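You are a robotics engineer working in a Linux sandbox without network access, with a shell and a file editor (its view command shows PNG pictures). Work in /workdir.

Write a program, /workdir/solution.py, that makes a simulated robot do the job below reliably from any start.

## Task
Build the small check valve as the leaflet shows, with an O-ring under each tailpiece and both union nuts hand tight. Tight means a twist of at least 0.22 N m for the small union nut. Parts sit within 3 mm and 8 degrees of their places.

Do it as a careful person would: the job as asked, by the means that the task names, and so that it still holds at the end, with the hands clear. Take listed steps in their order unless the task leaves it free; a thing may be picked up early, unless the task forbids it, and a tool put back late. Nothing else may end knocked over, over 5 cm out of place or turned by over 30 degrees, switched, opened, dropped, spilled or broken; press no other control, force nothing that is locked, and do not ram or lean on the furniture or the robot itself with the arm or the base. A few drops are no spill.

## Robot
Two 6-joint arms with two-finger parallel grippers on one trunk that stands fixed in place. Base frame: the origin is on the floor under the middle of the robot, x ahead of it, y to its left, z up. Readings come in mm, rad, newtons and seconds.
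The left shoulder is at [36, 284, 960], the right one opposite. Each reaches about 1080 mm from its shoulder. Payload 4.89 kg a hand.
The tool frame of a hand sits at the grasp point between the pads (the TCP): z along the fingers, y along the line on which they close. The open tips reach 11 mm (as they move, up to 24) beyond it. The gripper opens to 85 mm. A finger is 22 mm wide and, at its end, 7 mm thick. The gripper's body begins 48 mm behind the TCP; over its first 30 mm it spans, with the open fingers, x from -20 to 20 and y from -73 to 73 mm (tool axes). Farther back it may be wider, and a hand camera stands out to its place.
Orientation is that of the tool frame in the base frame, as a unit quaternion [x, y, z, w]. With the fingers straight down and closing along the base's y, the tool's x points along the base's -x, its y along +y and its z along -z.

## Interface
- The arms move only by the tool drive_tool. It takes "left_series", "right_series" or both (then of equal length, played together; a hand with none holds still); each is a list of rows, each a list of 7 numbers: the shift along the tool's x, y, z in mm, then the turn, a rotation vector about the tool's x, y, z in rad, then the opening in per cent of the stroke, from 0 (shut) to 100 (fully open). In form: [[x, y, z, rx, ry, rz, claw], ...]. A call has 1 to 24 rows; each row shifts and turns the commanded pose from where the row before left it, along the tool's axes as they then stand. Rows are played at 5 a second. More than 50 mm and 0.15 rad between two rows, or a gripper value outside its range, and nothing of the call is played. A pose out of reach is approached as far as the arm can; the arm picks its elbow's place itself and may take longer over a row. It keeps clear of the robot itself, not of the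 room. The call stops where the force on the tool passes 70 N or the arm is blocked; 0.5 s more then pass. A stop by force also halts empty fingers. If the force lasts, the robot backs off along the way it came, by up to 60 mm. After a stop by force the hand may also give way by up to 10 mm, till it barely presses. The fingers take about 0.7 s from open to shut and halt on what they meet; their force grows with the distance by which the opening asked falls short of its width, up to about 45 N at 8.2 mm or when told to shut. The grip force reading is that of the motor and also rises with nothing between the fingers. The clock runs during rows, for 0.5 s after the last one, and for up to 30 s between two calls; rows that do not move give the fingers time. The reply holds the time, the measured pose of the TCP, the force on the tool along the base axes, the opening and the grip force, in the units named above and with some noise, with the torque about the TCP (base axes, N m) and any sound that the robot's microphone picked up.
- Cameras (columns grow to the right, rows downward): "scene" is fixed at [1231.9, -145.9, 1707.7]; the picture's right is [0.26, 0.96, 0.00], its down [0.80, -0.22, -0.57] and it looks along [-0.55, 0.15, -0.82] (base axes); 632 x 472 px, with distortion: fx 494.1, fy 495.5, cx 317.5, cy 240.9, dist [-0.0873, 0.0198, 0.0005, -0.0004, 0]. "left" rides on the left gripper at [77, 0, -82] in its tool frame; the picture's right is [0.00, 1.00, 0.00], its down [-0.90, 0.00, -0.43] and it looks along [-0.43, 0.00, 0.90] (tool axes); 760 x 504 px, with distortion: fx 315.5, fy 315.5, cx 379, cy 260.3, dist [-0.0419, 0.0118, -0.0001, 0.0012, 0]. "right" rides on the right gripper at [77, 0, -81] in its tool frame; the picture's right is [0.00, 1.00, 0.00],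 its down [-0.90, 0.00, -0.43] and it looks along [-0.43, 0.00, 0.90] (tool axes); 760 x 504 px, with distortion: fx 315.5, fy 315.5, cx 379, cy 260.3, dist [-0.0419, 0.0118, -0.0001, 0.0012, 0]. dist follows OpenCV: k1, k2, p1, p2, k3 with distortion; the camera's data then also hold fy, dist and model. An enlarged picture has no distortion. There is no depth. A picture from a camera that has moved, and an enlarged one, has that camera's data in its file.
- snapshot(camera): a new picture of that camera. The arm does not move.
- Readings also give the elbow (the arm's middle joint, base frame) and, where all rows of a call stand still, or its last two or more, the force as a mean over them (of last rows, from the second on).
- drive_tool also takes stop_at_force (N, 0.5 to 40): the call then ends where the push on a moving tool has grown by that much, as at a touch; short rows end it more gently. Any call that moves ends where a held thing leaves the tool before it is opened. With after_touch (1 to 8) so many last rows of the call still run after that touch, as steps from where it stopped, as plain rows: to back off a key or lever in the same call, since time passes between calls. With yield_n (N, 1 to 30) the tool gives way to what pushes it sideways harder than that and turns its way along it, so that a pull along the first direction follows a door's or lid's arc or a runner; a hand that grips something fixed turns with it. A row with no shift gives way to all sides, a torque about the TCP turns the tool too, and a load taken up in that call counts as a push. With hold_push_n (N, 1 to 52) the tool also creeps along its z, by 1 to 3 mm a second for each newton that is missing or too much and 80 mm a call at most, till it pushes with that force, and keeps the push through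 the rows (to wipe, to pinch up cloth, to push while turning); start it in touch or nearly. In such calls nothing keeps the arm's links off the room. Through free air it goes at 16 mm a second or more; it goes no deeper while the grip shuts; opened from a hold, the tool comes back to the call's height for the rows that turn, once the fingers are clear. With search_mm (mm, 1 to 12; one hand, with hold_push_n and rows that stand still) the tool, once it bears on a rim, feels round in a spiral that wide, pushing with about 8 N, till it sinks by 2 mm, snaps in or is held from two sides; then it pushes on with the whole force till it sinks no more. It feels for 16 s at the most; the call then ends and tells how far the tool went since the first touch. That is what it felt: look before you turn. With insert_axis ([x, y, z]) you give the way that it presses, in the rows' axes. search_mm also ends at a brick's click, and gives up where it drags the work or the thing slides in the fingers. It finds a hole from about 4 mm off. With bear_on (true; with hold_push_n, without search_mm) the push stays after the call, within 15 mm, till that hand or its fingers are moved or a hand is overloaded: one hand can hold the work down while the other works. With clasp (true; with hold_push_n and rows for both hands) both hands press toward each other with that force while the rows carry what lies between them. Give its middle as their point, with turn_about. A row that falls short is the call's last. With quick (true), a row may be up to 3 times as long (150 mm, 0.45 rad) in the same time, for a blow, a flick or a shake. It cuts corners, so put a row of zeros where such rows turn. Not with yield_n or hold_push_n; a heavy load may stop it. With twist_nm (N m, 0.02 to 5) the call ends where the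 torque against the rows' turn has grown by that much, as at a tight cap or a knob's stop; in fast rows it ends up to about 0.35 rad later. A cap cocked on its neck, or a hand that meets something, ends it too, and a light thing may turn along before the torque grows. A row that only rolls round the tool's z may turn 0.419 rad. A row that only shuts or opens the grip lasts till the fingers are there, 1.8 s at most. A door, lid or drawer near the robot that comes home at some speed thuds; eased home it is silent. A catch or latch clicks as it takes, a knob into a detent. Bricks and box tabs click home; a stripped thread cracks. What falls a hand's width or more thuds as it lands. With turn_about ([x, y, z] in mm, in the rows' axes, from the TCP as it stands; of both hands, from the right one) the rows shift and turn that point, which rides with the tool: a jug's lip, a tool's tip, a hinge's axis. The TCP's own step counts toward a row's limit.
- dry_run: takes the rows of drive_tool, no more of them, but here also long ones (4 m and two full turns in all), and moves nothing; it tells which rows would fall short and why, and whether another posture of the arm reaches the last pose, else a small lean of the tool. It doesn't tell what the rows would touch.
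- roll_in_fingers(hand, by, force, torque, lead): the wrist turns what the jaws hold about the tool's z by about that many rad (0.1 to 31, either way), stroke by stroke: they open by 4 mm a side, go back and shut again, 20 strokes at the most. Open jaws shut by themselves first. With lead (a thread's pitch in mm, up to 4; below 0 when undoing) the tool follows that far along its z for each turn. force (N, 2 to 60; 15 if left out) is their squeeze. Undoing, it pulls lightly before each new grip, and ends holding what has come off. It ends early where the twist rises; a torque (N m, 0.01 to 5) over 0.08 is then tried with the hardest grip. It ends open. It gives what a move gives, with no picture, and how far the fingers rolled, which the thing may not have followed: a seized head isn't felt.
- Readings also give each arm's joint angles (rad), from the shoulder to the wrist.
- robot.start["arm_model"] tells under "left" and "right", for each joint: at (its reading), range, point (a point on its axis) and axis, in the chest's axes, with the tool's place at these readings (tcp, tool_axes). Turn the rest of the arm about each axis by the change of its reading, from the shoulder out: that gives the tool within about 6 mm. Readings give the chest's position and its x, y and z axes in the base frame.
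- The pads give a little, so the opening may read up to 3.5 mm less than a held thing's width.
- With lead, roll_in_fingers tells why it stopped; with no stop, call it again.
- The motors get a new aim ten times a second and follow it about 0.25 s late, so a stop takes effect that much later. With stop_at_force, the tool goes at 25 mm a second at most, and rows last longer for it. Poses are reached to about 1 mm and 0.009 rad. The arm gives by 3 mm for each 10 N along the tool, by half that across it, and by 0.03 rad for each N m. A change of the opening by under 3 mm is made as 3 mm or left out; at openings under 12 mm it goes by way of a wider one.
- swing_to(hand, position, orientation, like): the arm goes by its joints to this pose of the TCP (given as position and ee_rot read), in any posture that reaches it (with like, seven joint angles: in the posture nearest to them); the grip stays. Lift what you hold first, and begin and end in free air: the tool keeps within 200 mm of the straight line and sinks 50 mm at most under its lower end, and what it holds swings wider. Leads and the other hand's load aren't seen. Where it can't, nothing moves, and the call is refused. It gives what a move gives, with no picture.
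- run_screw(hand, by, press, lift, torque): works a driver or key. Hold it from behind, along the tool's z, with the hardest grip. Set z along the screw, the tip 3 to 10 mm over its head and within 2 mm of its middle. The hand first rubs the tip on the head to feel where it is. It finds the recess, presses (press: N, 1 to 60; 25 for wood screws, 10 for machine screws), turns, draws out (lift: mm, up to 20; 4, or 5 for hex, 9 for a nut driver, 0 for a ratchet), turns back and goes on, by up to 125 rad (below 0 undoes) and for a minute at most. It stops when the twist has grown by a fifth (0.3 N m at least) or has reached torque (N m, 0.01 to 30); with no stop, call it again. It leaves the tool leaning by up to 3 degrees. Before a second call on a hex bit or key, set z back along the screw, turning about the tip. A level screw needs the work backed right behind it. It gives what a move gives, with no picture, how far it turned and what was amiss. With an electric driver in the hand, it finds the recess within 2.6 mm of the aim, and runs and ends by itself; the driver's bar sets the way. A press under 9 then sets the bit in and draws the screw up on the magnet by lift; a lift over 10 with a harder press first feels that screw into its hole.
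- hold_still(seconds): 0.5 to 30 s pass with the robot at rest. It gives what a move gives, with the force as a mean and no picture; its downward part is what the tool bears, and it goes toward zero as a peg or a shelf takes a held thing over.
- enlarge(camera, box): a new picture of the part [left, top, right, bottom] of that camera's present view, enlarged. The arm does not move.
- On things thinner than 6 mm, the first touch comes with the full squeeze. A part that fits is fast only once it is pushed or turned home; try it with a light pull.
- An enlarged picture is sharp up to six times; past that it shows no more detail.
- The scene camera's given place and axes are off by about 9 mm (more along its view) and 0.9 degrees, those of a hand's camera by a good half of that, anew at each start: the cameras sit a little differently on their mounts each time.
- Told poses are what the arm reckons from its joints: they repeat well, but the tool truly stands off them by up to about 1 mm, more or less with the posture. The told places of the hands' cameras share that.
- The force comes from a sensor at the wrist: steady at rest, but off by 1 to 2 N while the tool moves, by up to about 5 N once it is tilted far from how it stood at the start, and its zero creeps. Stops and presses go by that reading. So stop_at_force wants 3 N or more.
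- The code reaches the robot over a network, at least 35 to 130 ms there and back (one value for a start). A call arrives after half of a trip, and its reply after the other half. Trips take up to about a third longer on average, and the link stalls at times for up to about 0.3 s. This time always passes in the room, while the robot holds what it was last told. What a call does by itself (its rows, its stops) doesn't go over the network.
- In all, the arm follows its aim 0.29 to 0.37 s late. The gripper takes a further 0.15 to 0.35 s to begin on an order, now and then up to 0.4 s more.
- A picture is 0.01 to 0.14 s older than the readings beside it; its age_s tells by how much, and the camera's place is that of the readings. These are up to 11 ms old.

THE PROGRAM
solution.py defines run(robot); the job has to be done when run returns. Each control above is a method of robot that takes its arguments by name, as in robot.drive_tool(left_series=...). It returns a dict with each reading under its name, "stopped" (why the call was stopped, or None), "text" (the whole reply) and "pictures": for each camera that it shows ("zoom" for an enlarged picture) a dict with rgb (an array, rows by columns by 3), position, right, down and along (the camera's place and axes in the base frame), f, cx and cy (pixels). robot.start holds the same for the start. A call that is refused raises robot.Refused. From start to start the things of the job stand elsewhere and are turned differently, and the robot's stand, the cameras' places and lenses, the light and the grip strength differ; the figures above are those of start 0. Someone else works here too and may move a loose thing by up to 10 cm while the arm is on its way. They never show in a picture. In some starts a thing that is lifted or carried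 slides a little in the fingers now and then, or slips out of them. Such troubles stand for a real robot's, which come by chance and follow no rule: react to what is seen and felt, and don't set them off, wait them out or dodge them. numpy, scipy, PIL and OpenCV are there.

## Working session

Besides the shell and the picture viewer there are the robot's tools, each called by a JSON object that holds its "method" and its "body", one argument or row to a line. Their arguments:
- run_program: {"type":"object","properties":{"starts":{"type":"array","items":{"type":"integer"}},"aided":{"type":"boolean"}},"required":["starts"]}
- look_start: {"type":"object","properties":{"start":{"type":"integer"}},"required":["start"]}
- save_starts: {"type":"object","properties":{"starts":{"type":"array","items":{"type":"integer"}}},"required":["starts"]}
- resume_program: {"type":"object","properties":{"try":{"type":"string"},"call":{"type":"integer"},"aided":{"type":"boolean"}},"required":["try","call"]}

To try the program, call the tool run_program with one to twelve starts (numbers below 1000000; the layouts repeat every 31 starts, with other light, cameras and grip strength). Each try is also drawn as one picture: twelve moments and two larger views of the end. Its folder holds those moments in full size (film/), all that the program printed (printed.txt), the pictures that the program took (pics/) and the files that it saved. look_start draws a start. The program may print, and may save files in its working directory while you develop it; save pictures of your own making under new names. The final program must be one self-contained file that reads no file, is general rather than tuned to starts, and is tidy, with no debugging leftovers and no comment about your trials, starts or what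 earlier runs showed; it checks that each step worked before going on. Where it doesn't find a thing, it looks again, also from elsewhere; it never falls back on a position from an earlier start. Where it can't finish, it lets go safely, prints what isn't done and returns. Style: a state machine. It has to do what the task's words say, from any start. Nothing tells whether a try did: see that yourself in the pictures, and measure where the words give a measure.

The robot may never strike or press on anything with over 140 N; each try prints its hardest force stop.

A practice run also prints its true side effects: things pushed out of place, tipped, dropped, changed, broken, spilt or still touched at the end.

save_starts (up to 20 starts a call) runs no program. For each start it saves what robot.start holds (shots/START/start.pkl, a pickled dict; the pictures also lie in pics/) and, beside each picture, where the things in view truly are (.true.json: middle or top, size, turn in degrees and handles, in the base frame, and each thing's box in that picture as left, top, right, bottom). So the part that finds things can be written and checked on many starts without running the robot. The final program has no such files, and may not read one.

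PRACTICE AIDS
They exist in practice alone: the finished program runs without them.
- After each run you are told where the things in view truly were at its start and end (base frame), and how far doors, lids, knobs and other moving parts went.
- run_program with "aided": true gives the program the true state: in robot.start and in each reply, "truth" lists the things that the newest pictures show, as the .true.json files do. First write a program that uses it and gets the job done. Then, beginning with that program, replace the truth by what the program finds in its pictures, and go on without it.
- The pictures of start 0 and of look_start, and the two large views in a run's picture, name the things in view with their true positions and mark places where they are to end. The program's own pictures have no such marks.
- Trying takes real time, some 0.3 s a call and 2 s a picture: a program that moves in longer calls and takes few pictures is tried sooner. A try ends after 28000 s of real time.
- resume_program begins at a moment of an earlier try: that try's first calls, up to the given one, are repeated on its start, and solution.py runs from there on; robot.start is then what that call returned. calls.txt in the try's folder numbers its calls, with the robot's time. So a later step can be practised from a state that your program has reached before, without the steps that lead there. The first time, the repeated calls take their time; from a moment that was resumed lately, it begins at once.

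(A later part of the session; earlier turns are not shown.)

```bash
cd /workdir && wc -l dev/p*.py && cat dev/p6_parts.py
```

```text
  156 dev/p1_geom.py
  329 dev/p2_vision.py
  177 dev/p3_arm.py
  196 dev/p4_bench.py
  187 dev/p5_survey.py
  138 dev/p6_parts.py
  341 dev/p7_hands.py
  423 dev/p8_job.py
 1947 total


# ---------------------------------------------------------------- the parts of the job

@dataclass(frozen=True, eq=False)
class Kind:
    """A sort of part: how it looks, how it is held and how it goes onto the valve."""
    name: str
    shape: Shape
    merit: float            # of a true sighting in the survey
    share: float            # the least share of its edges that a close look must find
    hold: float             # height on the part at which the pads take it
    depth: float            # how far the fingertips reach past that point
    width: float            # the opening at which the pads meet it
    wide: float             # the opening before and after
    shut: float = 0.0       # the opening asked for to hold it
    wall: float = 0.0       # how far off its axis it is held
    seat: float = 0.0       # height of its foot over the valve's mouth when it is in place
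    entry: tuple = ()       # lowest and highest such height at which it may be let go
    press: tuple = ()       # the opening with which it is pressed home, and the forces to try
    face: tuple = ()        # (radius, height) of a circle on it that shows its colour when it is in place
    ends: tuple = ()        # (radius, height) of the circles on its foot and on its head, the bore first

    @property
    def flat(self):
        return self.shape.height < 6

    def fills(self, opening):
        """Whether fingers that have shut to this opening can be holding the part."""
        return (self.shut or self.width - 2) - 2 < opening < 2 * self.shape.radius + 6


BODY_OUTLINE = [(10.5, 0), (19.8, 0), (19.8, 3), (21, 4.5), (21, 12.5), (19.8, 14), (19.8, 17.5, 0.9), (18.3, 17.5, 0.3),
                (18.3, 22, 0.3), (24, 22, 2), (24, 82, 2), (18.3, 82, 0.3), (18.3, 86.5, 0.3), (19.8, 86.5, 0.9),
                (19.8, 90), (21, 91.5), (21, 99.5), (19.8, 101), (19.8, 104), (15.6, 104), (15.6, 21, 0.3),
                (14.4, 21, 0.3), (14.4, 22), (10.5, 22)]
INLET, OUTLET = ([bore, (16.05, 0), (19.83, 0), (20.27, -0.6)] for bore in ((15.67, -0.65), (10.5, 0)))
INLET_UP = Kind("body", Shape("purple", BODY_OUTLINE, tint=purpleness, clear=True),
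                merit=0.45, share=0.2, hold=70, depth=12, width=48.6, wide=64, ends=(OUTLET, INLET))
OUTLET_UP = replace(INLET_UP, ends=(INLET, OUTLET),
                    shape=Shape("purple", [(r, 104 - z, *fillet) for r, z, *fillet in BODY_OUTLINE[::-1]], tint=purpleness,
                                clear=True))
CAGE = Kind("cage", Shape("grey", band(10.45, 13.92, 0, 5.5), band(6.95, 13.92, 24, 27), band(12.05, 13.92, 45, 50)),
            merit=0.58, share=0.4, hold=44, depth=6, width=28, wide=42, seat=-82, entry=(-35, -20),
            face=(13, 50), ends=([(10.45, 0), (13.92, 0)], [(12.05, 0), (13.92, 0)]))
BALL = Kind("ball", Shape("orange", [(0, 0), (11.5, 0, 11.5), (11.5, 23, 11.5), (0, 23)], tint=redness, sphere=True),
            merit=0.72, share=0.5, hold=11.5, depth=3.5, width=23, wide=38, seat=-57.3, entry=(-6.5, 0),
            face=(4, 22.3))
SEAL = Kind("seat seal", Shape("black", band(9.46, 13.92, 0, 5.3, 1.3), tint=darkness),
            merit=0.82, share=0.5, hold=2.65, depth=2.15, width=27.8, wide=38, shut=23.5, seat=-32, entry=(-2, 2),
            face=(11.7, 5.3))
CARRIER = Kind("carrier", Shape("white", [(10.55, 0), (14.3, 0), (15.22, 1.3), (15.22, 26.85), (10.55, 26.85)]),
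               merit=0.93, share=0.55, hold=22, depth=6, width=30.5, wide=44, seat=-26.6, entry=(-14, -7),
               face=(13, 26.85), press=(0, (25, 38, 50)))
O_RING = Kind("O-ring", Shape("black", band(16.7, 19.32, 0, 2.62, 1.31), tint=darkness),
              merit=0.74, share=0.5, hold=1.31, depth=2.6, width=5.5, wide=12, wall=16, seat=-1.5, entry=(0.5, 5),
              face=(18, 1.5), press=(28, (15, 25, 36)))
TAILPIECE = Kind("tailpiece", Shape("white", [(10.5, 0), (20, 0), (20, 4.7), (17, 4.7), (17, 27), (13.9, 27), (13.5, 7),
                                              (10.5, 7)]),
                 merit=0.77, share=0.55, hold=17, depth=7, width=34.6, wide=52, seat=0, entry=(-3, 3),
                 face=(18.6, 4.7))
NUT = Kind("union nut", Shape("white", [(22, 0), (25, 0), (25, 24, 2.4), (17.95, 24), (17.95, 19.2), (22, 19.2)]),
           merit=0.8, share=0.55, hold=13, depth=8, width=51.8, wide=64, seat=-3.7, entry=(-7, -1.5),
           face=(21, 24))
INSIDE, CAPS = [CAGE, BALL, SEAL, CARRIER], [TAILPIECE, NUT]
LEAFLET = INSIDE + 2 * [O_RING, *CAPS]
THREAD_LEAD, NUT_HOME, TIGHT = 3.0, -13.7, 0.22


@dataclass(eq=False)
class Thing:
    """A part, or the valve with what is fitted to it. While it is held, its pose is in the tool's frame."""
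    kind: Kind
    pose: Pose = None
    fitted: list = field(default_factory=list)

    @property
    def shape(self):
        return self.kind.shape

    @property
    def hull(self):
        return np.concatenate([self.shape.hull] + [part.points for part in self.fitted])

    @property
    def points(self):
        return self.pose.at(self.hull)

    @property
    def middle(self):
        return self.pose.at(self.shape.middle)

    @property
    def tilt(self):
        return angle_between(self.pose.z, UP)


class Valve(Thing):
    """The body with its parts. Its z points to the end that is being worked on, the mouth."""

    @property
    def mouth(self):
        return self.pose.shifted(self.pose.z * self.shape.height)

    def attach(self, kind, height):
        self.fitted.append(Thing(kind, on_axis((self.shape.height + height) * UP, UP)))

    def cap(self):
        """The tailpiece or nut that is uppermost on the mouth, if there is one."""
        return next((part for part in reversed(self.fitted) if part.kind in CAPS and part.pose.z[2] > 0), None)

    def change_ends(self):
        flip = self.shape.flip
        self.kind, self.pose = OUTLET_UP if self.kind is INLET_UP else INLET_UP, self.pose * flip
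        for part in self.fitted:
            part.pose = flip * part.pose


class Missing(Setback):
    """A part is not where it was thought to be."""

    def __init__(self, thing):
        super().__init__(f"no {thing.kind.name} is at {thing.middle.round()}")
        self.kind, self.place = thing.kind, thing.middle


def grasps(kind):
    """Tool poses in the part's frame that take hold of it, each with its lean from the part's axis and its drawback."""
    leans = np.outer((1, -1), (8, 15, 25, 35, 45, 52, 60, 75, 90, 120, 135)).ravel()
    holds = [(1, 0), (0.55, 0), (0.55, 0.2), (1, 0.2), (1, -0.2)]
    for lean, (depth, shift) in itertools.product(np.r_[0, [] if kind.flat else leans] * DEG, holds):
        if shift and (abs(lean) < 40 * DEG or kind is BALL):
            continue
        height = (kind.hold - kind.shape.middle[2]) * np.cos(lean) + shift * kind.shape.height * abs(np.sin(lean))
        for turn in np.arange(24) * 15 * DEG:
            R = rot(UP * turn) @ rot(Y * lean) @ tool_down(0 * UP, 0).R
            point = kind.shape.middle + height * UP + R[:, 2] * (depth * kind.depth - fingertip(kind.width))
            yield abs(lean), 14 * (1 - depth) + 60 * abs(shift), Pose(point, R)
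```

```bash
cd /workdir && cat dev/p7_hands.py
```

```text
# ---------------------------------------------------------------- looking closely, picking up and putting down

DIRECT_LEAN = 16 * DEG


def calibrate(bench, arm):
    """Finds how the camera really sits on the hand, from several views of the O-rings. Gives the board's shift."""
    stands = bench.board.at(RING_STANDS + STAND_HEIGHT * UP)
    middle, side, seen = stands.mean(0), 1.4 * arm.outward, []
    for azimuth, slant, distance in ((0, 25, 330), (-side, 25, 235), (0, 49, 260), (0, -8, 250), (side, 25, 235), (0, 26, 168)):
        pose = arm.aiming(middle, azimuth, slant * DEG, distance)
        if arm.chain.reach(pose) is not None:
            bench.travel(arm, pose)
            arm.rest(1)
            view = arm.look(middle, 72)
            for index, stand in enumerate(stands):
                share, ring = locate(O_RING.shape, view, on_axis(stand, UP), 14, range(-21, 22, 7), firmness=(0.003, 1e3))
                if share > 0.6:
                    seen.append((view.tool, view.camera.local(ring.p), index))

    def mount(x):
        return CAMERA_MOUNT * Pose(x[:3], rot(x[3:6] / 200))

    def misses(x):
        rings, rows = stands + x[6:].reshape(2, 3), [0.01 * x]
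        for tool, sighting, index in seen:
            miss = (tool * mount(x)).local(rings[index]) - sighting
            rows.append(miss - 0.6 * unit(sighting) * (miss @ unit(sighting)))
        return np.concatenate(rows)

    best = least_squares(misses, np.zeros(12), loss="soft_l1", f_scale=0.3)
    if len(seen) < 6 or best.fun[12:].std() > 0.4:
        raise Setback(f"the {arm.side} camera does not see the O-rings well enough")
    arm.mount = mount(best.x)
    return np.median([(tool * arm.mount).at(sighting) - stands[index] for tool, sighting, index in seen], axis=0)


def two_views(bench, arm, thing, point, radius, slant, distance, bias=0.0):
    """Enlarged pictures of the surroundings of a point on the thing, from two sides."""
    facing = arm.facing(point)
    way = np.sign(wrapped(arm.yaw - facing)) or 1
    taken = bench.viewpoint(arm, point, round_about(facing + way), slant, distance, bias, thing)
    views = [arm.look(point, radius)]
    others = [azimuth for azimuth in round_about(taken - 2 * way) if abs(wrapped(azimuth - taken)) > 0.6]
    bench.viewpoint(arm, point, others, slant, distance, bias, thing)
    return views + [arm.look(point, radius)]


def inspect(bench, arm, thing):
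    """Measures a loose part from near by, and makes sure of its kind and of which end is which."""
    shape = thing.shape
    views = two_views(bench, arm, thing, thing.middle, shape.size / 2 + 12, 27 * DEG, 230)
    guesses = [thing.pose]
    if 0.1 < thing.tilt < 1:
        guesses.append(thing.pose.turned(turn_onto(thing.pose.z, UP), thing.middle))
    found = [measure(shape, views, guess, 10) for guess in guesses]
    if thing.kind in (CARRIER, TAILPIECE, NUT):
        share, pose = measure(shape, views, max(found, key=first)[1] * shape.flip, 3)
        found.append((share - 0.08 * np.sign(-pose.z[2]), pose))
    share, pose = max(found, key=first)
    if share < thing.kind.share:
        raise Missing(thing)
    thing.pose = pose
    bench.add(thing)
    if thing.kind.ends and not thing.fitted:
        tell_ends(bench, arm, thing)


def tell_ends(bench, arm, thing):
    """Looks into the end that shows best, and turns the pose round if that end has the other one's bore."""
    toward = 2 * UP - heading(arm.facing(thing.middle))
    ends = thing.pose * Pose(0 * UP, thing.shape.flip.R), thing.pose.shifted(thing.shape.height * thing.pose.z)
    index, lying = int(ends[1].z @ toward > 0), abs(thing.pose.z[2]) < 0.5

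    def face(end):
        azimuths = round_about(bearing(-end.z), count=4) if lying else round_about(arm.yaw)
        bench.viewpoint(arm, end.p, azimuths, (40 if lying else 20) * DEG, 210, target=thing)
        return end

    try:
        end = face(ends[index])
    except Setback:
        if not lying:
            raise
        index = 1 - index
        end = face(ends[index])
    view = arm.look(end.p, 28)
    merits = [find_circles([view], circles[:1], end, 3)[0] for circles in thing.kind.ends]
    if max(merits) < 0.5:
        raise Missing(thing)
    if np.argmax(merits) != index:
        thing.pose = thing.pose * thing.shape.flip


def shows_colour(kind, views, pose):
    """The share of the part's upper face that has its colour, if it lay at this pose."""
    radius, height = kind.face
    points = pose.at(np.array([radius * heading(turn) + height * UP for turn in np.arange(48) * np.pi / 24]))
    colours = np.concatenate([view.colours(view.project(points))[view.shows(points)] for view in views])
    right = has_colour(colours, kind.shape.colour)
    if kind.shape.colour in ("grey", "black"):
        right &= (purpleness(colours) < 35) & ~has_colour(colours, "orange")
    return right.sum() / max(len(right), 12)


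def find_at_seat(kind, views, seat):
    """Looks for the part at and about its seat. Gives its pose, or None, and whether that is in place.

    What goes inside may still hang high or aslant: the carrier only comes flush once all under it is home.
    """
    if kind is O_RING and shows_colour(kind, views, seat) > 0.8:
        return seat, True
    shape, best = kind.shape, (0, None)
    heights, rise, tilt = ((0, 8, 16), 19, 28 * DEG) if kind in INSIDE else ((0, -5, -10), 3, 8 * DEG)
    guesses = [seat.shifted(height * UP) for height in heights]
    guesses += [seat.shifted(2 * UP).turned(turn_onto(UP, axis), seat.p) for axis in leaning(18 * DEG, 8)]
    for share, pose in (measure(shape, views, guess, 6) for guess in guesses):
        if share > 0.9 * kind.share and shows_colour(kind, views, pose) > 0.6:
            miss = pose.at(shape.middle) - seat.at(shape.middle)
            if kind is not O_RING and norm(miss[:2]) < 3 and miss[2] < rise and angle_between(pose.z, UP) < tilt:
                return pose, True
            best = max(best, (share, pose), key=first)
    return best[1], False


def stand_off(tool, thing, width):
    """How far back from its hold the hand is well clear of the part."""
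    return fingertip(width) - tool.local(thing.points)[:, 2].min() + 22


def upright_frame(bench, thing):
    """The part's frame, turned about its axis to line up with the board or, if the part leans, with the slope."""
    return Pose(thing.pose.p, axes_from(thing.pose.z, bench.board.R[:, 0] if abs(thing.pose.z[2]) > 0.998 else UP))


def plan_pinch(bench, arm, ring):
    """The best hold on a ring's wall. Where the wall stands free, a leaning hand reaches farther past it."""
    kind, frame, tip = ring.kind, upright_frame(bench, ring), fingertip(ring.kind.wide)
    obstacles, under = bench.obstacles(arm, [ring]), np.r_[bench.points([ring]), bench.crosses()]
    facing, options = heading(arm.facing(ring.middle)), []
    for turn, lean in itertools.product(np.arange(24) * 15 * DEG, vec(0, 10, -10, 20, -20) * DEG):
        R = frame.R @ rot(UP * turn) @ rot(X * np.pi * (frame.z[2] > 0))
        tool = Pose(ring.middle + kind.wall * R[:, 1], R @ rot(X * lean))
        tool = tool.shifted(-tip * tool.z)
        x, y, z = tool.local(under).T
        swept = (abs(x) < 12.5) & (abs(y) < kind.wide / 2 + 7)
        depth = min(kind.depth, (z[swept] - tip).min(initial=9), bench.hand_headroom(tool, kind.wide))
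        tilt = angle_between(tool.z, -UP) / DEG
        if depth > -0.5 and tilt < 60:
            cost = 12 * (kind.depth - depth) + 0.2 * (abs(lean) / DEG + tilt) + 2 * tool.R[:, 0] @ facing
            options.append((cost, abs(lean), tool.shifted(depth * tool.z)))
    for cost, lean, tool in sorted(options, key=first):
        if bench.access(arm, tool.shifted(-6 * tool.z), kind.wide, 25, obstacles) > 2:
            return cost, lean, tool
    return np.inf, None, None


def plan_grasp(bench, arm, thing):
    """The best hold that this arm can take: along the part's axis if it can, with room. Gives (cost, lean, pose)."""
    if thing.kind.wall:
        return plan_pinch(bench, arm, thing)
    kind, frame, own, foot = thing.kind, upright_frame(bench, thing), dots(thing.points), thing.hull[:, 2].min()
    obstacles, facing, options = bench.obstacles(arm, [thing]), heading(arm.facing(thing.middle)), []
    for lean, drawback, grasp in grasps(kind):
        tool = frame * grasp
        tilt = angle_between(tool.z, -UP) / DEG
        askew = 40 * abs(tool.R[2, 1])
        lowest = min(grasp.at(hand_corners(kind.width))[:, 2].min(), grasp.at(-242 * UP)[2] - 75)
        awkward = 50 * (lowest < foot + 1 and not kind.flat) + 2 * max(0, tilt - 40)
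        if tilt < 75:
            options.append((lean / DEG + drawback + awkward + askew + 2 * tool.R[:, 0] @ facing, lean, tool))
    best = (np.inf, None, None)
    for cost, lean, tool in sorted(options, key=first):
        if cost >= best[0]:
            break
        if hand_gap(tool, kind.wide, own) < 1.5 or (bench.hand_headroom(tool, kind.width) < 1.2 and not kind.flat):
            continue
        room = bench.access(arm, tool, kind.wide, stand_off(tool, thing, kind.wide), obstacles)
        if room > 2:
            best = min(best, (cost + 2.5 * max(0, 14 - room), lean, tool), key=first)
    return best


def sight(arm, shape, guess):
    """The pose of a part between or just before the fingers, or None if it does not show there."""
    share, pose = locate(shape, arm.look(guess.at(shape.middle), shape.size / 2 + 8), guess, 7)
    return on_axis(pose.p, pose.z) if share > 0.4 else None


def measure_hold(arm):
    """Measures how the part sits in the fingers, and the valve by its cap. Tells whether it is there."""
    thing = arm.held
    if isinstance(thing, Valve):
        cap = thing.cap()
        seen = cap and thing.pose.z[2] < -0.7 and sight(arm, cap.shape, arm.pose * thing.pose * cap.pose)
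        if seen:
            thing.pose = arm.pose.inverse() * seen * cap.pose.inverse()
        return True
    squash = np.diag([1, min(1, arm.width / thing.kind.width) if thing.kind.shut else 1, 1])
    seen = sight(arm, thing.shape, arm.pose * thing.pose.turned(squash, thing.middle))
    if seen:
        thing.pose = arm.pose.inverse() * seen
    return bool(seen)


def check_hold(arm):
    """Makes sure that the part is still in the fingers, and how it sits there."""
    kind = arm.held.kind
    gripped = kind.fills(arm.width)
    if not (gripped and measure_hold(arm)):
        if kind.shut or not gripped:
            arm.held = None
        raise Setback(f"the {kind.name} does not sit properly in the fingers")


def take_hold(bench, arm, thing, shut):
    """Shuts the fingers on the part at its known place."""
    arm.grip(shut)
    if not thing.kind.fills(arm.width):
        raise Missing(thing)
    bench.things = [each for each in bench.things if each is not thing]
    arm.held, thing.pose = thing, arm.pose.inverse() * thing.pose


def hand_over(giver, taker):
    """Shuts the taker's fingers on what the giver holds, so that the giver may let go."""
    thing = giver.held
    taker.grip(0)
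    if not thing.kind.fills(taker.width):
        raise Setback(f"the {taker.side} hand has no hold of the {thing.kind.name}")
    giver.held, taker.held, thing.pose = None, thing, taker.pose.inverse() * giver.pose * thing.pose


def pick(bench, arm, thing):
    """Picks up a part that has just been measured. Gives the lean of the hold."""
    kind, shape = thing.kind, thing.shape
    _, lean, tool = plan_grasp(bench, arm, thing)
    if tool is None:
        raise Setback(f"the {arm.side} hand cannot get at the {kind.name}")
    back = stand_off(tool, thing, kind.wide)
    bench.travel(arm, tool.shifted(-back * tool.z))
    arm.rest(1)
    share, seen = locate(shape, arm.look(thing.middle, shape.size / 2 + 8), thing.pose, 4, firmness=(1, 10))
    if share < 0.5 * kind.share or norm(seen.at(shape.middle) - thing.middle) > 3 + shape.size / 25:
        raise Missing(thing)
    arm.move(tool.shifted((16 - back) * tool.z), speed=60, exact=True)
    on_floor = kind.flat and bench.hand_headroom(tool, kind.wide) < 2
    deeper = 3 if on_floor else 1 if kind.wall else 0
    touched = arm.feel(tool.shifted(deeper * tool.z), 10 if deeper else 20, 3 if kind.flat else 7)
    if touched and (tool.p - arm.pose.p) @ tool.z > 2.5:
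        raise Setback(f"the fingers met something on their way to the {kind.name}")
    if on_floor and kind.wall:
        arm.push(15, 4)
        arm.opening = 0
        arm.push(15, 7)
        arm.ease(15)
    elif touched and not kind.wall:
        arm.move(arm.pose.shifted(-0.4 * tool.z))
    take_hold(bench, arm, thing, kind.shut)
    arm.move(arm.pose.shifted(35 * UP), speed=60)
    check_hold(arm)
    return lean


def resting_places(bench, thing):
    """Flat places on the board, the roomiest and handiest first; for the valve, those on the mat."""
    local = np.mgrid[-190:191:10, -70:71:10, 0:1].reshape(3, -1).T
    on_mat = (abs(local[:, :2]) < MAT_HALF - 23).all(1)
    off_mat = (abs(local[:, :2]) > MAT_HALF + thing.shape.radius + 3).any(1)
    places, others = bench.board.at(local), bench.points([thing])
    room = (cdist(places[:, :2], others[:, :2]) - 0.4 * (others[:, 2] - bench.board.p[2])).min(1)
    left, right = (norm((places - arm.chain.base)[:, :2]) - Arm.REACH + 20 for arm in bench.arms)
    needed = left if isinstance(thing, Valve) else np.minimum(left, right)
    merit = np.minimum(room, 90) - 0.4 * (np.maximum(left, 0) + np.maximum(right, 0)) - 200 * (needed > 12)
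    merit += 100 * on_mat * isinstance(thing, Valve) - 0.02 * norm(local)
    chosen = []
    for index in np.argsort(-merit):
        if (on_mat[index] or off_mat[index]) and all(norm(places[index] - place) > 18 for place in chosen):
            chosen.append(places[index])
    return chosen[:25]


def plan_rest(bench, arm):
    """The tool's pose that stands the held part on a free place, or else lays it there."""
    thing, obstacles = arm.held, bench.obstacles(arm)
    places = resting_places(bench, thing)
    for pitches, wanted in itertools.product(((0,), (np.pi / 2, -np.pi / 2)), (12, 4)):
        for place, pitch in itertools.product(places, pitches):
            for yaw in round_about(arm.facing(place) + np.pi * (pitch > 0)):
                tool = arm.placing(0 * UP, yaw, pitch)
                tool = tool.shifted(place - tool.at(thing.middle))
                tool = tool.shifted(UP * (0.2 - bench.headroom(tool.at(thing.points))))
                if tool.z[2] > -0.2 or bench.hand_headroom(tool, arm.width) < 1 and not thing.kind.flat:
                    continue
                back = stand_off(Pose(0 * UP, np.eye(3)), thing, thing.kind.wide)
                if (sphere_gap(dots(tool.at(thing.points[::3])), obstacles) > wanted
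                        and bench.access(arm, tool, thing.kind.wide, back, obstacles) > wanted):
                    return tool
    raise Setback(f"there is no place to put the {thing.kind.name} down")


def let_go(arm):
    """Opens the fingers and draws them back off the part. Gives the part."""
    thing, arm.held = arm.held, None
    thing.pose = arm.pose * thing.pose
    arm.grip(thing.kind.wide)
    arm.move(arm.pose.shifted(-stand_off(arm.pose, thing, arm.width) * arm.pose.z), speed=80)
    return thing


def put_down(bench, arm):
    """Sets the held part down, allowing for how it has shifted in the fingers on the way."""
    tool, planned = plan_rest(bench, arm), arm.held.pose
    bench.travel(arm, tool.shifted(25 * UP))
    measure_hold(arm)
    R = turn_onto(arm.held.pose.z, planned.z)
    tool = tool * Pose(planned.p - R @ arm.held.pose.p, R)
    arm.move(tool.shifted(20 * UP))
    arm.feel(tool.shifted(-8 * UP), 10, 4)
    bench.add(let_go(arm))


def free_hand(bench, arm):
    """Puts down whatever the hand holds, at worst right where it is; else opens the hand and backs away."""
    if arm.held and arm.held.kind.fills(arm.width):
        arm.follow([arm.pose.shifted(35 * UP)], 60)
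        try:
            put_down(bench, arm)
        except Setback:
            arm.feel(arm.pose.shifted(-400 * UP), 25, 5)
    if not arm.parked:
        arm.held = None
        arm.grip(arm.width + 14)
        arm.follow([arm.pose.shifted(-60 * arm.pose.z)], 80)
    for _ in range(3):
        try:
            return bench.park(arm)
        except Setback:
            arm.follow([arm.pose.shifted(70 * UP)], 80)
```

```bash
cd /workdir && cat dev/p8_job.py
```

```text
# ---------------------------------------------------------------- the job

class State(Enum):
    CALIBRATE = auto()
    SURVEY = auto()
    STAND = auto()
    FETCH = auto()
    INSERT = auto()
    CHECK = auto()
    PRESS = auto()
    SCREW = auto()
    TIGHTEN = auto()
    TURN_OVER = auto()
    RECOVER = auto()
    FINISH = auto()
    DONE = auto()


STATION, INWARD = vec(620, 40, 980), heading(40 * DEG)      # where the holder takes the valve, and from which side
LYING = leaning(np.pi / 2, 24)


def resting_axes(kind):
    """The ways in which a part usually rests, and those in which it may after a fall."""
    if kind.ends:
        return [UP] + LYING[:12], [-UP] + LYING[12:] + leaning(20 * DEG, 8) + leaning(78 * DEG, 16)
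    if kind is BALL:
        return [UP], []
    return ([UP], leaning(15 * DEG, 8)) if kind.flat else ([UP] + leaning(22 * DEG, 8), [-UP] + LYING)


def over_nut(nut, arm):
    """The pose, next to the arm's present one, in which the fingers take the nut along its axis."""
    return Pose(nut.at((NUT.hold - NUT.depth + fingertip(NUT.width)) * UP), axes_from(-nut.z, arm.pose.R[:, 0]))


def overlap(one, other):
    """Whether either thing's middle lies inside the other."""
    def inside(thing, point):
        local, heights = thing.pose.local(point), thing.hull[:, 2]
        return norm(local[:2]) < thing.shape.radius + 6 and heights.min() - 12 < local[2] < heights.max() + 12
    return inside(one, other.middle) or inside(other, one.middle)


class Job:
    """Builds the valve. Each state has a method of its name, which does that step and gives the next state."""
    PATIENCE, STEP_LIMIT = 4, 28

    def __init__(self, robot):
        readings = dict(robot.start)
        self.arms = [Arm(robot, side, readings, readings["arm_model"][side]) for side in ("left", "right")]
        self.worker, self.holder = self.arms    # the left hand turns the nuts, the right one holds against it
        self.bench = None
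        self.calibrated = False
        self.valve = Valve(INLET_UP)
        self.todo = list(LEAFLET)
        self.offered = False        # the next part has been over the mouth, and so may be in its place
        self.surveyed = False       # nothing has been moved since the last survey
        self.doubts = []
        self.setbacks = self.steps = 0

    def step(self, state):
        self.steps += 1
        try:
            if self.steps > self.STEP_LIMIT and state is not State.FINISH:
                return State.FINISH
            return getattr(self, state.name.lower())()
        except (Setback, self.worker.robot.Refused) as trouble:
            print(f"{state.name.lower()}: {trouble}")
            if isinstance(trouble, Missing):
                self.doubts.append(trouble)
            self.setbacks += 1
            return State.DONE if state is State.FINISH else State.RECOVER if self.setbacks <= self.PATIENCE else State.FINISH

    def advance(self, state):
        """Counts the next part as fitted, and goes on to that state."""
        self.todo.pop(0)
        self.offered, self.setbacks, self.steps = False, 0, 0
        return state

    # ---- finding things

    def calibrate(self):
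        _, board = find_board([arm.look() for arm in self.arms])
        self.bench = bench = self.bench or Bench(board, self.arms)
        shifts = []
        for arm in (self.holder, self.worker):
            bench.make_way_for(arm)
            shifts.append(calibrate(bench, arm))
        bench.board = bench.board.shifted(np.mean(shifts, axis=0))
        self.calibrated = True
        return State.SURVEY

    def survey(self):
        bench, groups = self.bench, []
        turn, shift = ((0, 0), (0.35, -40), (-0.35, 40))[self.setbacks % 3]
        for arm in sorted(self.arms, key=lambda each: each.parked):
            bench.make_way_for(arm)
            arm.grip(STROKE)
            groups.append([])
            for x in (-170, 30, 230):
                azimuths = round_about(-arm.outward * (np.pi / 2 + turn))
                bench.viewpoint(arm, bench.board.at((x, 50 + shift, 0)), azimuths, 18 * DEG, 340)
                groups[-1].append(arm.look())
        survey = Survey(bench, groups)
        bench.things, bench.clutter = [], survey.clutter()
        for thing in reversed(self.identify(survey)):
            bench.add(thing)
        if self.valve not in bench.things:
            raise Setback("the valve's body is not in sight")
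        self.surveyed = True
        return State.STAND

    def identify(self, survey):
        """Shares out the survey's sightings among the valve and the parts still to be fitted, the clearest first."""
        things, sightings, found = [self.valve] + [Thing(kind) for kind in self.todo], [], {}
        for stage in range(2):
            for kind, thing in {thing.kind: thing for thing in things if found.get(thing, 0) < 0.8}.items():
                for merit, pose in survey.candidates(thing, resting_axes(kind)[stage]):
                    doubts = sum(each.kind is kind and norm(each.place - pose.at(kind.shape.middle)) < kind.shape.size / 3 for each in self.doubts)
                    sightings.append((merit / kind.merit * 0.7 ** doubts * 0.92 ** stage, kind, pose))
            found = {}
            for merit, kind, pose in sorted(sightings, key=first, reverse=True):
                thing = next((each for each in things if each.kind is kind and each not in found), None)
                if thing and merit > 0.45:
                    thing.pose = pose
                    if not any(overlap(thing, other) for other in found):
                        found[thing] = merit
        return list(found)

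    def arm_for(self, thing):
        """Chooses the arm that takes the thing best and opens its hand."""
        def cost(arm):
            relay = thing is not self.valve and not arm.reaches(self.valve.mouth.p)
            return plan_grasp(self.bench, arm, thing)[0] + 25 * relay + 4 * arm.parked + arm.distance(thing.middle) / 100

        arm = min(self.arms, key=cost)
        self.bench.make_way_for(arm)
        arm.grip(thing.kind.wide)
        return arm

    def arm_at_valve(self):
        """The arm that is out already, if it reaches the valve, else the worker."""
        arm = next((each for each in self.arms if not each.parked and each.reaches(self.valve.mouth.p)), self.worker)
        self.bench.make_way_for(arm)
        return arm

    def examine(self, thing):
        """Measures the thing with the arm that takes it best, and gives that arm."""
        for _ in range(2):
            arm = self.arm_for(thing)
            inspect(self.bench, arm, thing)
            if thing is self.valve and self.stands_well() or plan_grasp(self.bench, arm, thing)[2]:
                break
        return arm

    def look_at_top(self, arm, slant):
        valve = self.valve
        above = 12 * bool(valve.cap())
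        load = max(0, arm.held.points[:, 2].max() - 24) if arm.held else 0
        return two_views(self.bench, arm, valve, valve.mouth.at(above * UP), 30 + above / 2, slant, 180 + above + load,
                         11 * DEG * bool(arm.held))

    def find_top(self, arm, slant=18 * DEG):
        """Measures where the standing valve is, by its mouth or by what caps it. Gives the pictures."""
        valve, cap, views = self.valve, self.valve.cap(), self.look_at_top(arm, slant)
        if cap:
            share, pose = measure(cap.shape, views, valve.pose * cap.pose, 8)
            if share < cap.kind.share:
                raise Missing(valve)
            valve.pose = valve.pose.shifted((pose.p - valve.pose.p) * (1, 1, 0))
            cap.pose = valve.pose.inverse() * pose
        else:
            merit, mouth = find_circles(views, valve.kind.ends[1], valve.mouth, 7)
            if merit < 0.5:
                raise Missing(valve)
            valve.pose = valve.pose.shifted(mouth.p - valve.mouth.p)
        return views

    # ---- the steps

    def stand(self):
        """Sees to it that the valve stands on the mat with the right end up."""
        bench, valve = self.bench, self.valve
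        if not (valve.fitted and self.stands_well()):
            arm = self.examine(valve)
            if not self.stands_well():
                pick(bench, arm, valve)
                put_down(bench, arm)
                return State.STAND
        valve.pose = on_axis(valve.middle - valve.shape.middle, UP)
        valve.pose = valve.pose.shifted(UP * (0.5 - bench.headroom(valve.points)))
        if self.offered:
            return State.CHECK
        if valve.fitted:
            self.find_top(self.arm_at_valve())
        return State.FETCH if self.todo else State.FINISH

    def stands_well(self):
        valve = self.valve
        on_mat = (abs(self.bench.board.local(valve.middle)[:2]) < MAT_HALF - 19).all()
        return on_mat and valve.tilt < 12 * DEG and self.worker.reaches(valve.middle)

    def fetch(self):
        """Picks up the next part; if it cannot go onto the valve as it is held, stands it on a better place first."""
        bench, kind = self.bench, self.todo[0]
        thing = next((each for each in bench.things if each.kind is kind), None)
        if not thing:
            raise Setback(f"no {kind.name} is in sight")
        arm = self.examine(thing)
        lean = pick(bench, arm, thing)
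        self.surveyed = False
        if lean <= DIRECT_LEAN and arm.reaches(self.valve.mouth.p):
            return State.INSERT
        put_down(bench, arm)
        return State.FETCH

    def insert(self):
        """Lowers the held part into or onto the mouth, feeling for contact, and lets go if it went deep enough."""
        bench, valve, kind = self.bench, self.valve, self.todo[0]
        arm = next(each for each in self.arms if each.held)
        lowest, highest = kind.entry
        for _ in range(2):
            self.find_top(arm)
            mouth = valve.mouth.p
            top = mouth + UP * (valve.points[:, 2].max() - mouth[2])
            obstacles = bench.obstacles(arm, [valve])
            yaw = max(round_about(arm.yaw),
                      key=lambda yaw: min(15, bench.access(arm, arm.placing(mouth + lowest * UP, yaw), kind.wide, 80, obstacles)))
            self.offered = True
            bench.travel(arm, arm.placing(top + 20 * UP, yaw))
            check_hold(arm)
            arm.move(arm.placing(top + 4 * UP, yaw), speed=40, exact=True)
            arm.heard = ""
            arm.feel(arm.placing(mouth + lowest * UP, yaw), 3 if kind.flat else 6, 3 if kind.flat else 4)
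            if ((arm.pose * arm.held.pose).p - mouth)[2] < highest:
                self.expect_in_place()
                if kind.wall:
                    arm.move(arm.pose.shifted(UP * (0.5 if kind.fills(arm.width) else 4)))
                let_go(arm)
                return State.CHECK
            arm.move(arm.placing(top + 25 * UP, yaw), speed=40)
            check_hold(arm)
        raise Setback(f"the {kind.name} does not go onto the valve")

    def check(self):
        """Looks whether the part that was let go, or has slipped out, lies in its place."""
        valve, kind, arm = self.valve, self.todo[0], self.arm_at_valve()
        self.expect_in_place()
        views = self.look_at_top(arm, 22 * DEG) if kind in CAPS else self.find_top(arm, 9 * DEG)
        seat = valve.mouth.shifted(kind.seat * UP)
        pose, in_place = find_at_seat(kind, views, seat)
        if in_place:
            valve.fitted[-1].pose = valve.pose.inverse() * (on_axis(pose.p, UP) if kind in CAPS else seat)
            return State.PRESS if kind.press else State.SCREW if kind is NUT else self.advance(State.FETCH)
        if pose and (kind not in INSIDE or pose.at(kind.hold * UP)[2] > valve.mouth.p[2] + kind.depth):
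            self.bench.add(Thing(kind, pose))
        elif not self.surveyed:
            raise Setback(f"the {kind.name} is not in its place")
        valve.fitted.pop()
        return State.FETCH

    def expect_in_place(self):
        if len(self.valve.fitted) + len(self.todo) == len(LEAFLET):
            self.valve.attach(self.todo[0], self.todo[0].seat)

    def press(self):
        """Presses a push fit home with the fingertips, no harder than it takes to make it snap."""
        valve, kind = self.valve, self.todo[0]
        arm = self.arm_at_valve()
        opening, forces = kind.press
        tips = valve.mouth.p + fingertip(opening) * UP
        arm.grip(opening)
        self.bench.travel(arm, tool_down(tips + 35 * UP, arm.facing(tips)))
        arm.move(tool_down(tips + 24 * UP, arm.facing(tips)), speed=60, exact=True)
        arm.feel(arm.aim.shifted(-28 * UP), 10, 4)
        for force in forces:
            arm.push(force, 8)
            if "snap" in arm.heard:
                break
        arm.ease(force)
        arm.move(arm.pose.shifted(8 * UP))
        arm.feel(arm.pose.shifted(-20 * UP), 6, 4)
        height = (arm.pose.p - tips)[2]
        arm.move(arm.pose.shifted(35 * UP))
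        if height > 1.8:
            raise Setback(f"the {kind.name} stands {height:.1f} mm proud")
        return self.advance(State.FETCH)

    def face_nut(self, guess):
        """Sets the open fingers squarely round the nut, with the wrist wound back for a full stroke. Gives its pose."""
        arm = self.worker
        arm.grip(NUT.wide)
        arm.move(over_nut(guess, arm), speed=60)
        arm.roll(arm.wrist_room(-1))
        nut = sight(arm, NUT.shape, guess)
        if not nut or angle_between(nut.z, UP) > 20 * DEG:
            raise Setback("the nut is not between the fingers")
        if angle_between(nut.z, UP) < 2 * DEG:
            nut = on_axis(nut.at(NUT.shape.middle) - NUT.shape.middle, UP)
        arm.move(over_nut(nut, arm), speed=30, exact=True)
        return nut

    def screw(self):
        """Runs the nut most of the way down while a push keeps the valve from turning on the mat."""
        arm, valve = self.worker, self.valve
        self.bench.make_way_for(arm)
        arm.grip(NUT.wide)
        nut = valve.pose * valve.cap().pose
        self.bench.travel(arm, tool_down(nut.p + 75 * UP, arm.facing(nut.p)))
        for _ in range(8):
            nut = self.face_nut(nut)
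            height = (nut.p - valve.mouth.p)[2]
            valve.pose = valve.pose.shifted((nut.p - valve.pose.p) * (1, 1, 0))
            valve.cap().pose = on_axis((valve.shape.height + height) * UP, UP)
            if height < NUT_HOME + THREAD_LEAD + 0.5:
                return State.TIGHTEN
            arm.grip(0)
            arm.push(20, 3)
            angle = arm.wrist_room(1)
            arm.roll(angle, hold_push_n=20)
            arm.ease(20)
            nut = nut.shifted(-UP * THREAD_LEAD * angle / (2 * np.pi))
        raise Setback("the nut does not run down its thread")

    def tighten(self):
        """Lifts the valve by its nut into the other hand, which holds the barrel while the nut is turned tight."""
        bench, valve, worker, holder = self.bench, self.valve, self.worker, self.holder
        cap = valve.cap()
        take_hold(bench, worker, valve, 0)
        worker.move(worker.pose.shifted(40 * UP), speed=50)
        foot, yaw = STATION - valve.shape.middle, worker.facing(STATION)
        bench.travel(worker, worker.placing(foot, yaw))
        side = Pose(STATION - 6 * INWARD, axes_from(INWARD, -UP))
        holder.grip(75)
        bench.travel(holder, side.shifted(-70 * side.z))
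        check_hold(worker)
        worker.move(worker.placing(foot, yaw), speed=30, exact=True)
        holder.move(side, speed=50, exact=True)
        hand_over(worker, holder)
        for _ in range(4):
            nut = self.face_nut(holder.pose * valve.pose * cap.pose)
            valve.pose = holder.pose.inverse() * nut * cap.pose.inverse()
            twist = self.turn_nut()
            check_hold(holder)
            if twist:
                print(f"nut tight at {twist:.2f} N m")
                cap.pose = on_axis((valve.shape.height + NUT_HOME) * UP, UP)
                valve.change_ends()
                return self.advance(State.TURN_OVER)
        raise Setback("the nut does not come tight")

    def turn_nut(self):
        """One stroke: briskly while the nut runs free, then in small steps. Gives the twist, if it came tight."""
        arm = self.worker
        zero = arm.moment[2]
        arm.grip(0)
        if abs(arm.width - NUT.width) > 3:
            raise Setback("the nut is not in the fingers")
        twists = []
        while arm.wrist_room(1, 2.95) > 0.05:
            if arm.wrist_room(1) > 0.5 and (not twists or len(twists) > 6 and max(twists[-3:]) < TIGHT / 2):
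                arm.roll(arm.wrist_room(1) - 0.3, 0.12, THREAD_LEAD, twist_nm=TIGHT / 2)
                twists = []
            arm.roll(0.04, lead=THREAD_LEAD, pause=2)
            twists.append(arm.moment[2] - zero)
            if len(twists) > 1 and min(twists[-2:]) > TIGHT and np.mean(twists[-2:]) > 1.5 * TIGHT:
                return max(twists)
            if twists[-1] > 2.3 * TIGHT:
                return twists[-1]
        return None

    def turn_over(self):
        """The holder rolls the valve over; the other hand takes its upper end and stands it on the mat again."""
        bench, valve, worker, holder = self.bench, self.valve, self.worker, self.holder
        worker.grip(70)
        worker.move(worker.pose.shifted(110 * UP))
        holder.roll(holder.wrist_room(-1, 2.97), 0.2)
        body, cap = holder.pose * valve.pose, valve.cap()
        tips = cap.pose.p[2] + NUT.hold - NUT.depth if cap else 70
        grasp = Pose((tips + fingertip(50)) * UP, body.R.T @ axes_from(-body.z, holder.pose.z))
        bench.travel(worker, (body * grasp).shifted(65 * body.z))
        check_hold(holder)
        if cap:
            seen = sight(worker, cap.shape, body * cap.pose)
            if not seen:
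                raise Setback("the valve's upper end is not in sight")
            body = body.turned(turn_onto(body.z, seen.z), body.at(cap.pose.p)).shifted(seen.p - body.at(cap.pose.p))
        else:
            mouth = body.shifted(valve.shape.height * body.z)
            merit, seen = find_circles([worker.look(mouth.p, 34)], valve.kind.ends[1], mouth, 9)
            body = body.shifted((seen.p - mouth.p) * (merit > 0.6))
        worker.move((body * grasp).shifted(60 * body.z), speed=50)
        if worker.feel(body * grasp, 25, 10):
            raise Setback("the fingers met something on their way to the valve")
        valve.pose = holder.pose.inverse() * body
        hand_over(holder, worker)
        holder.grip(80)
        holder.move(holder.pose.shifted(-90 * holder.pose.z))
        bench.park(holder)
        check_hold(worker)
        put_down(bench, worker)
        self.surveyed = False
        return State.STAND

    def recover(self):
        for arm in sorted(self.arms, key=lambda each: bool(each.held)):
            free_hand(self.bench, arm)
        return State.SURVEY if self.calibrated else State.CALIBRATE

    def finish(self):
        if self.todo:
            print("not done:", ", ".join(kind.name for kind in self.todo))
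        self.recover()
        return State.DONE


def run(robot):
    job, state = Job(robot), State.CALIBRATE
    while state is not State.DONE:
        state = job.step(state)
```

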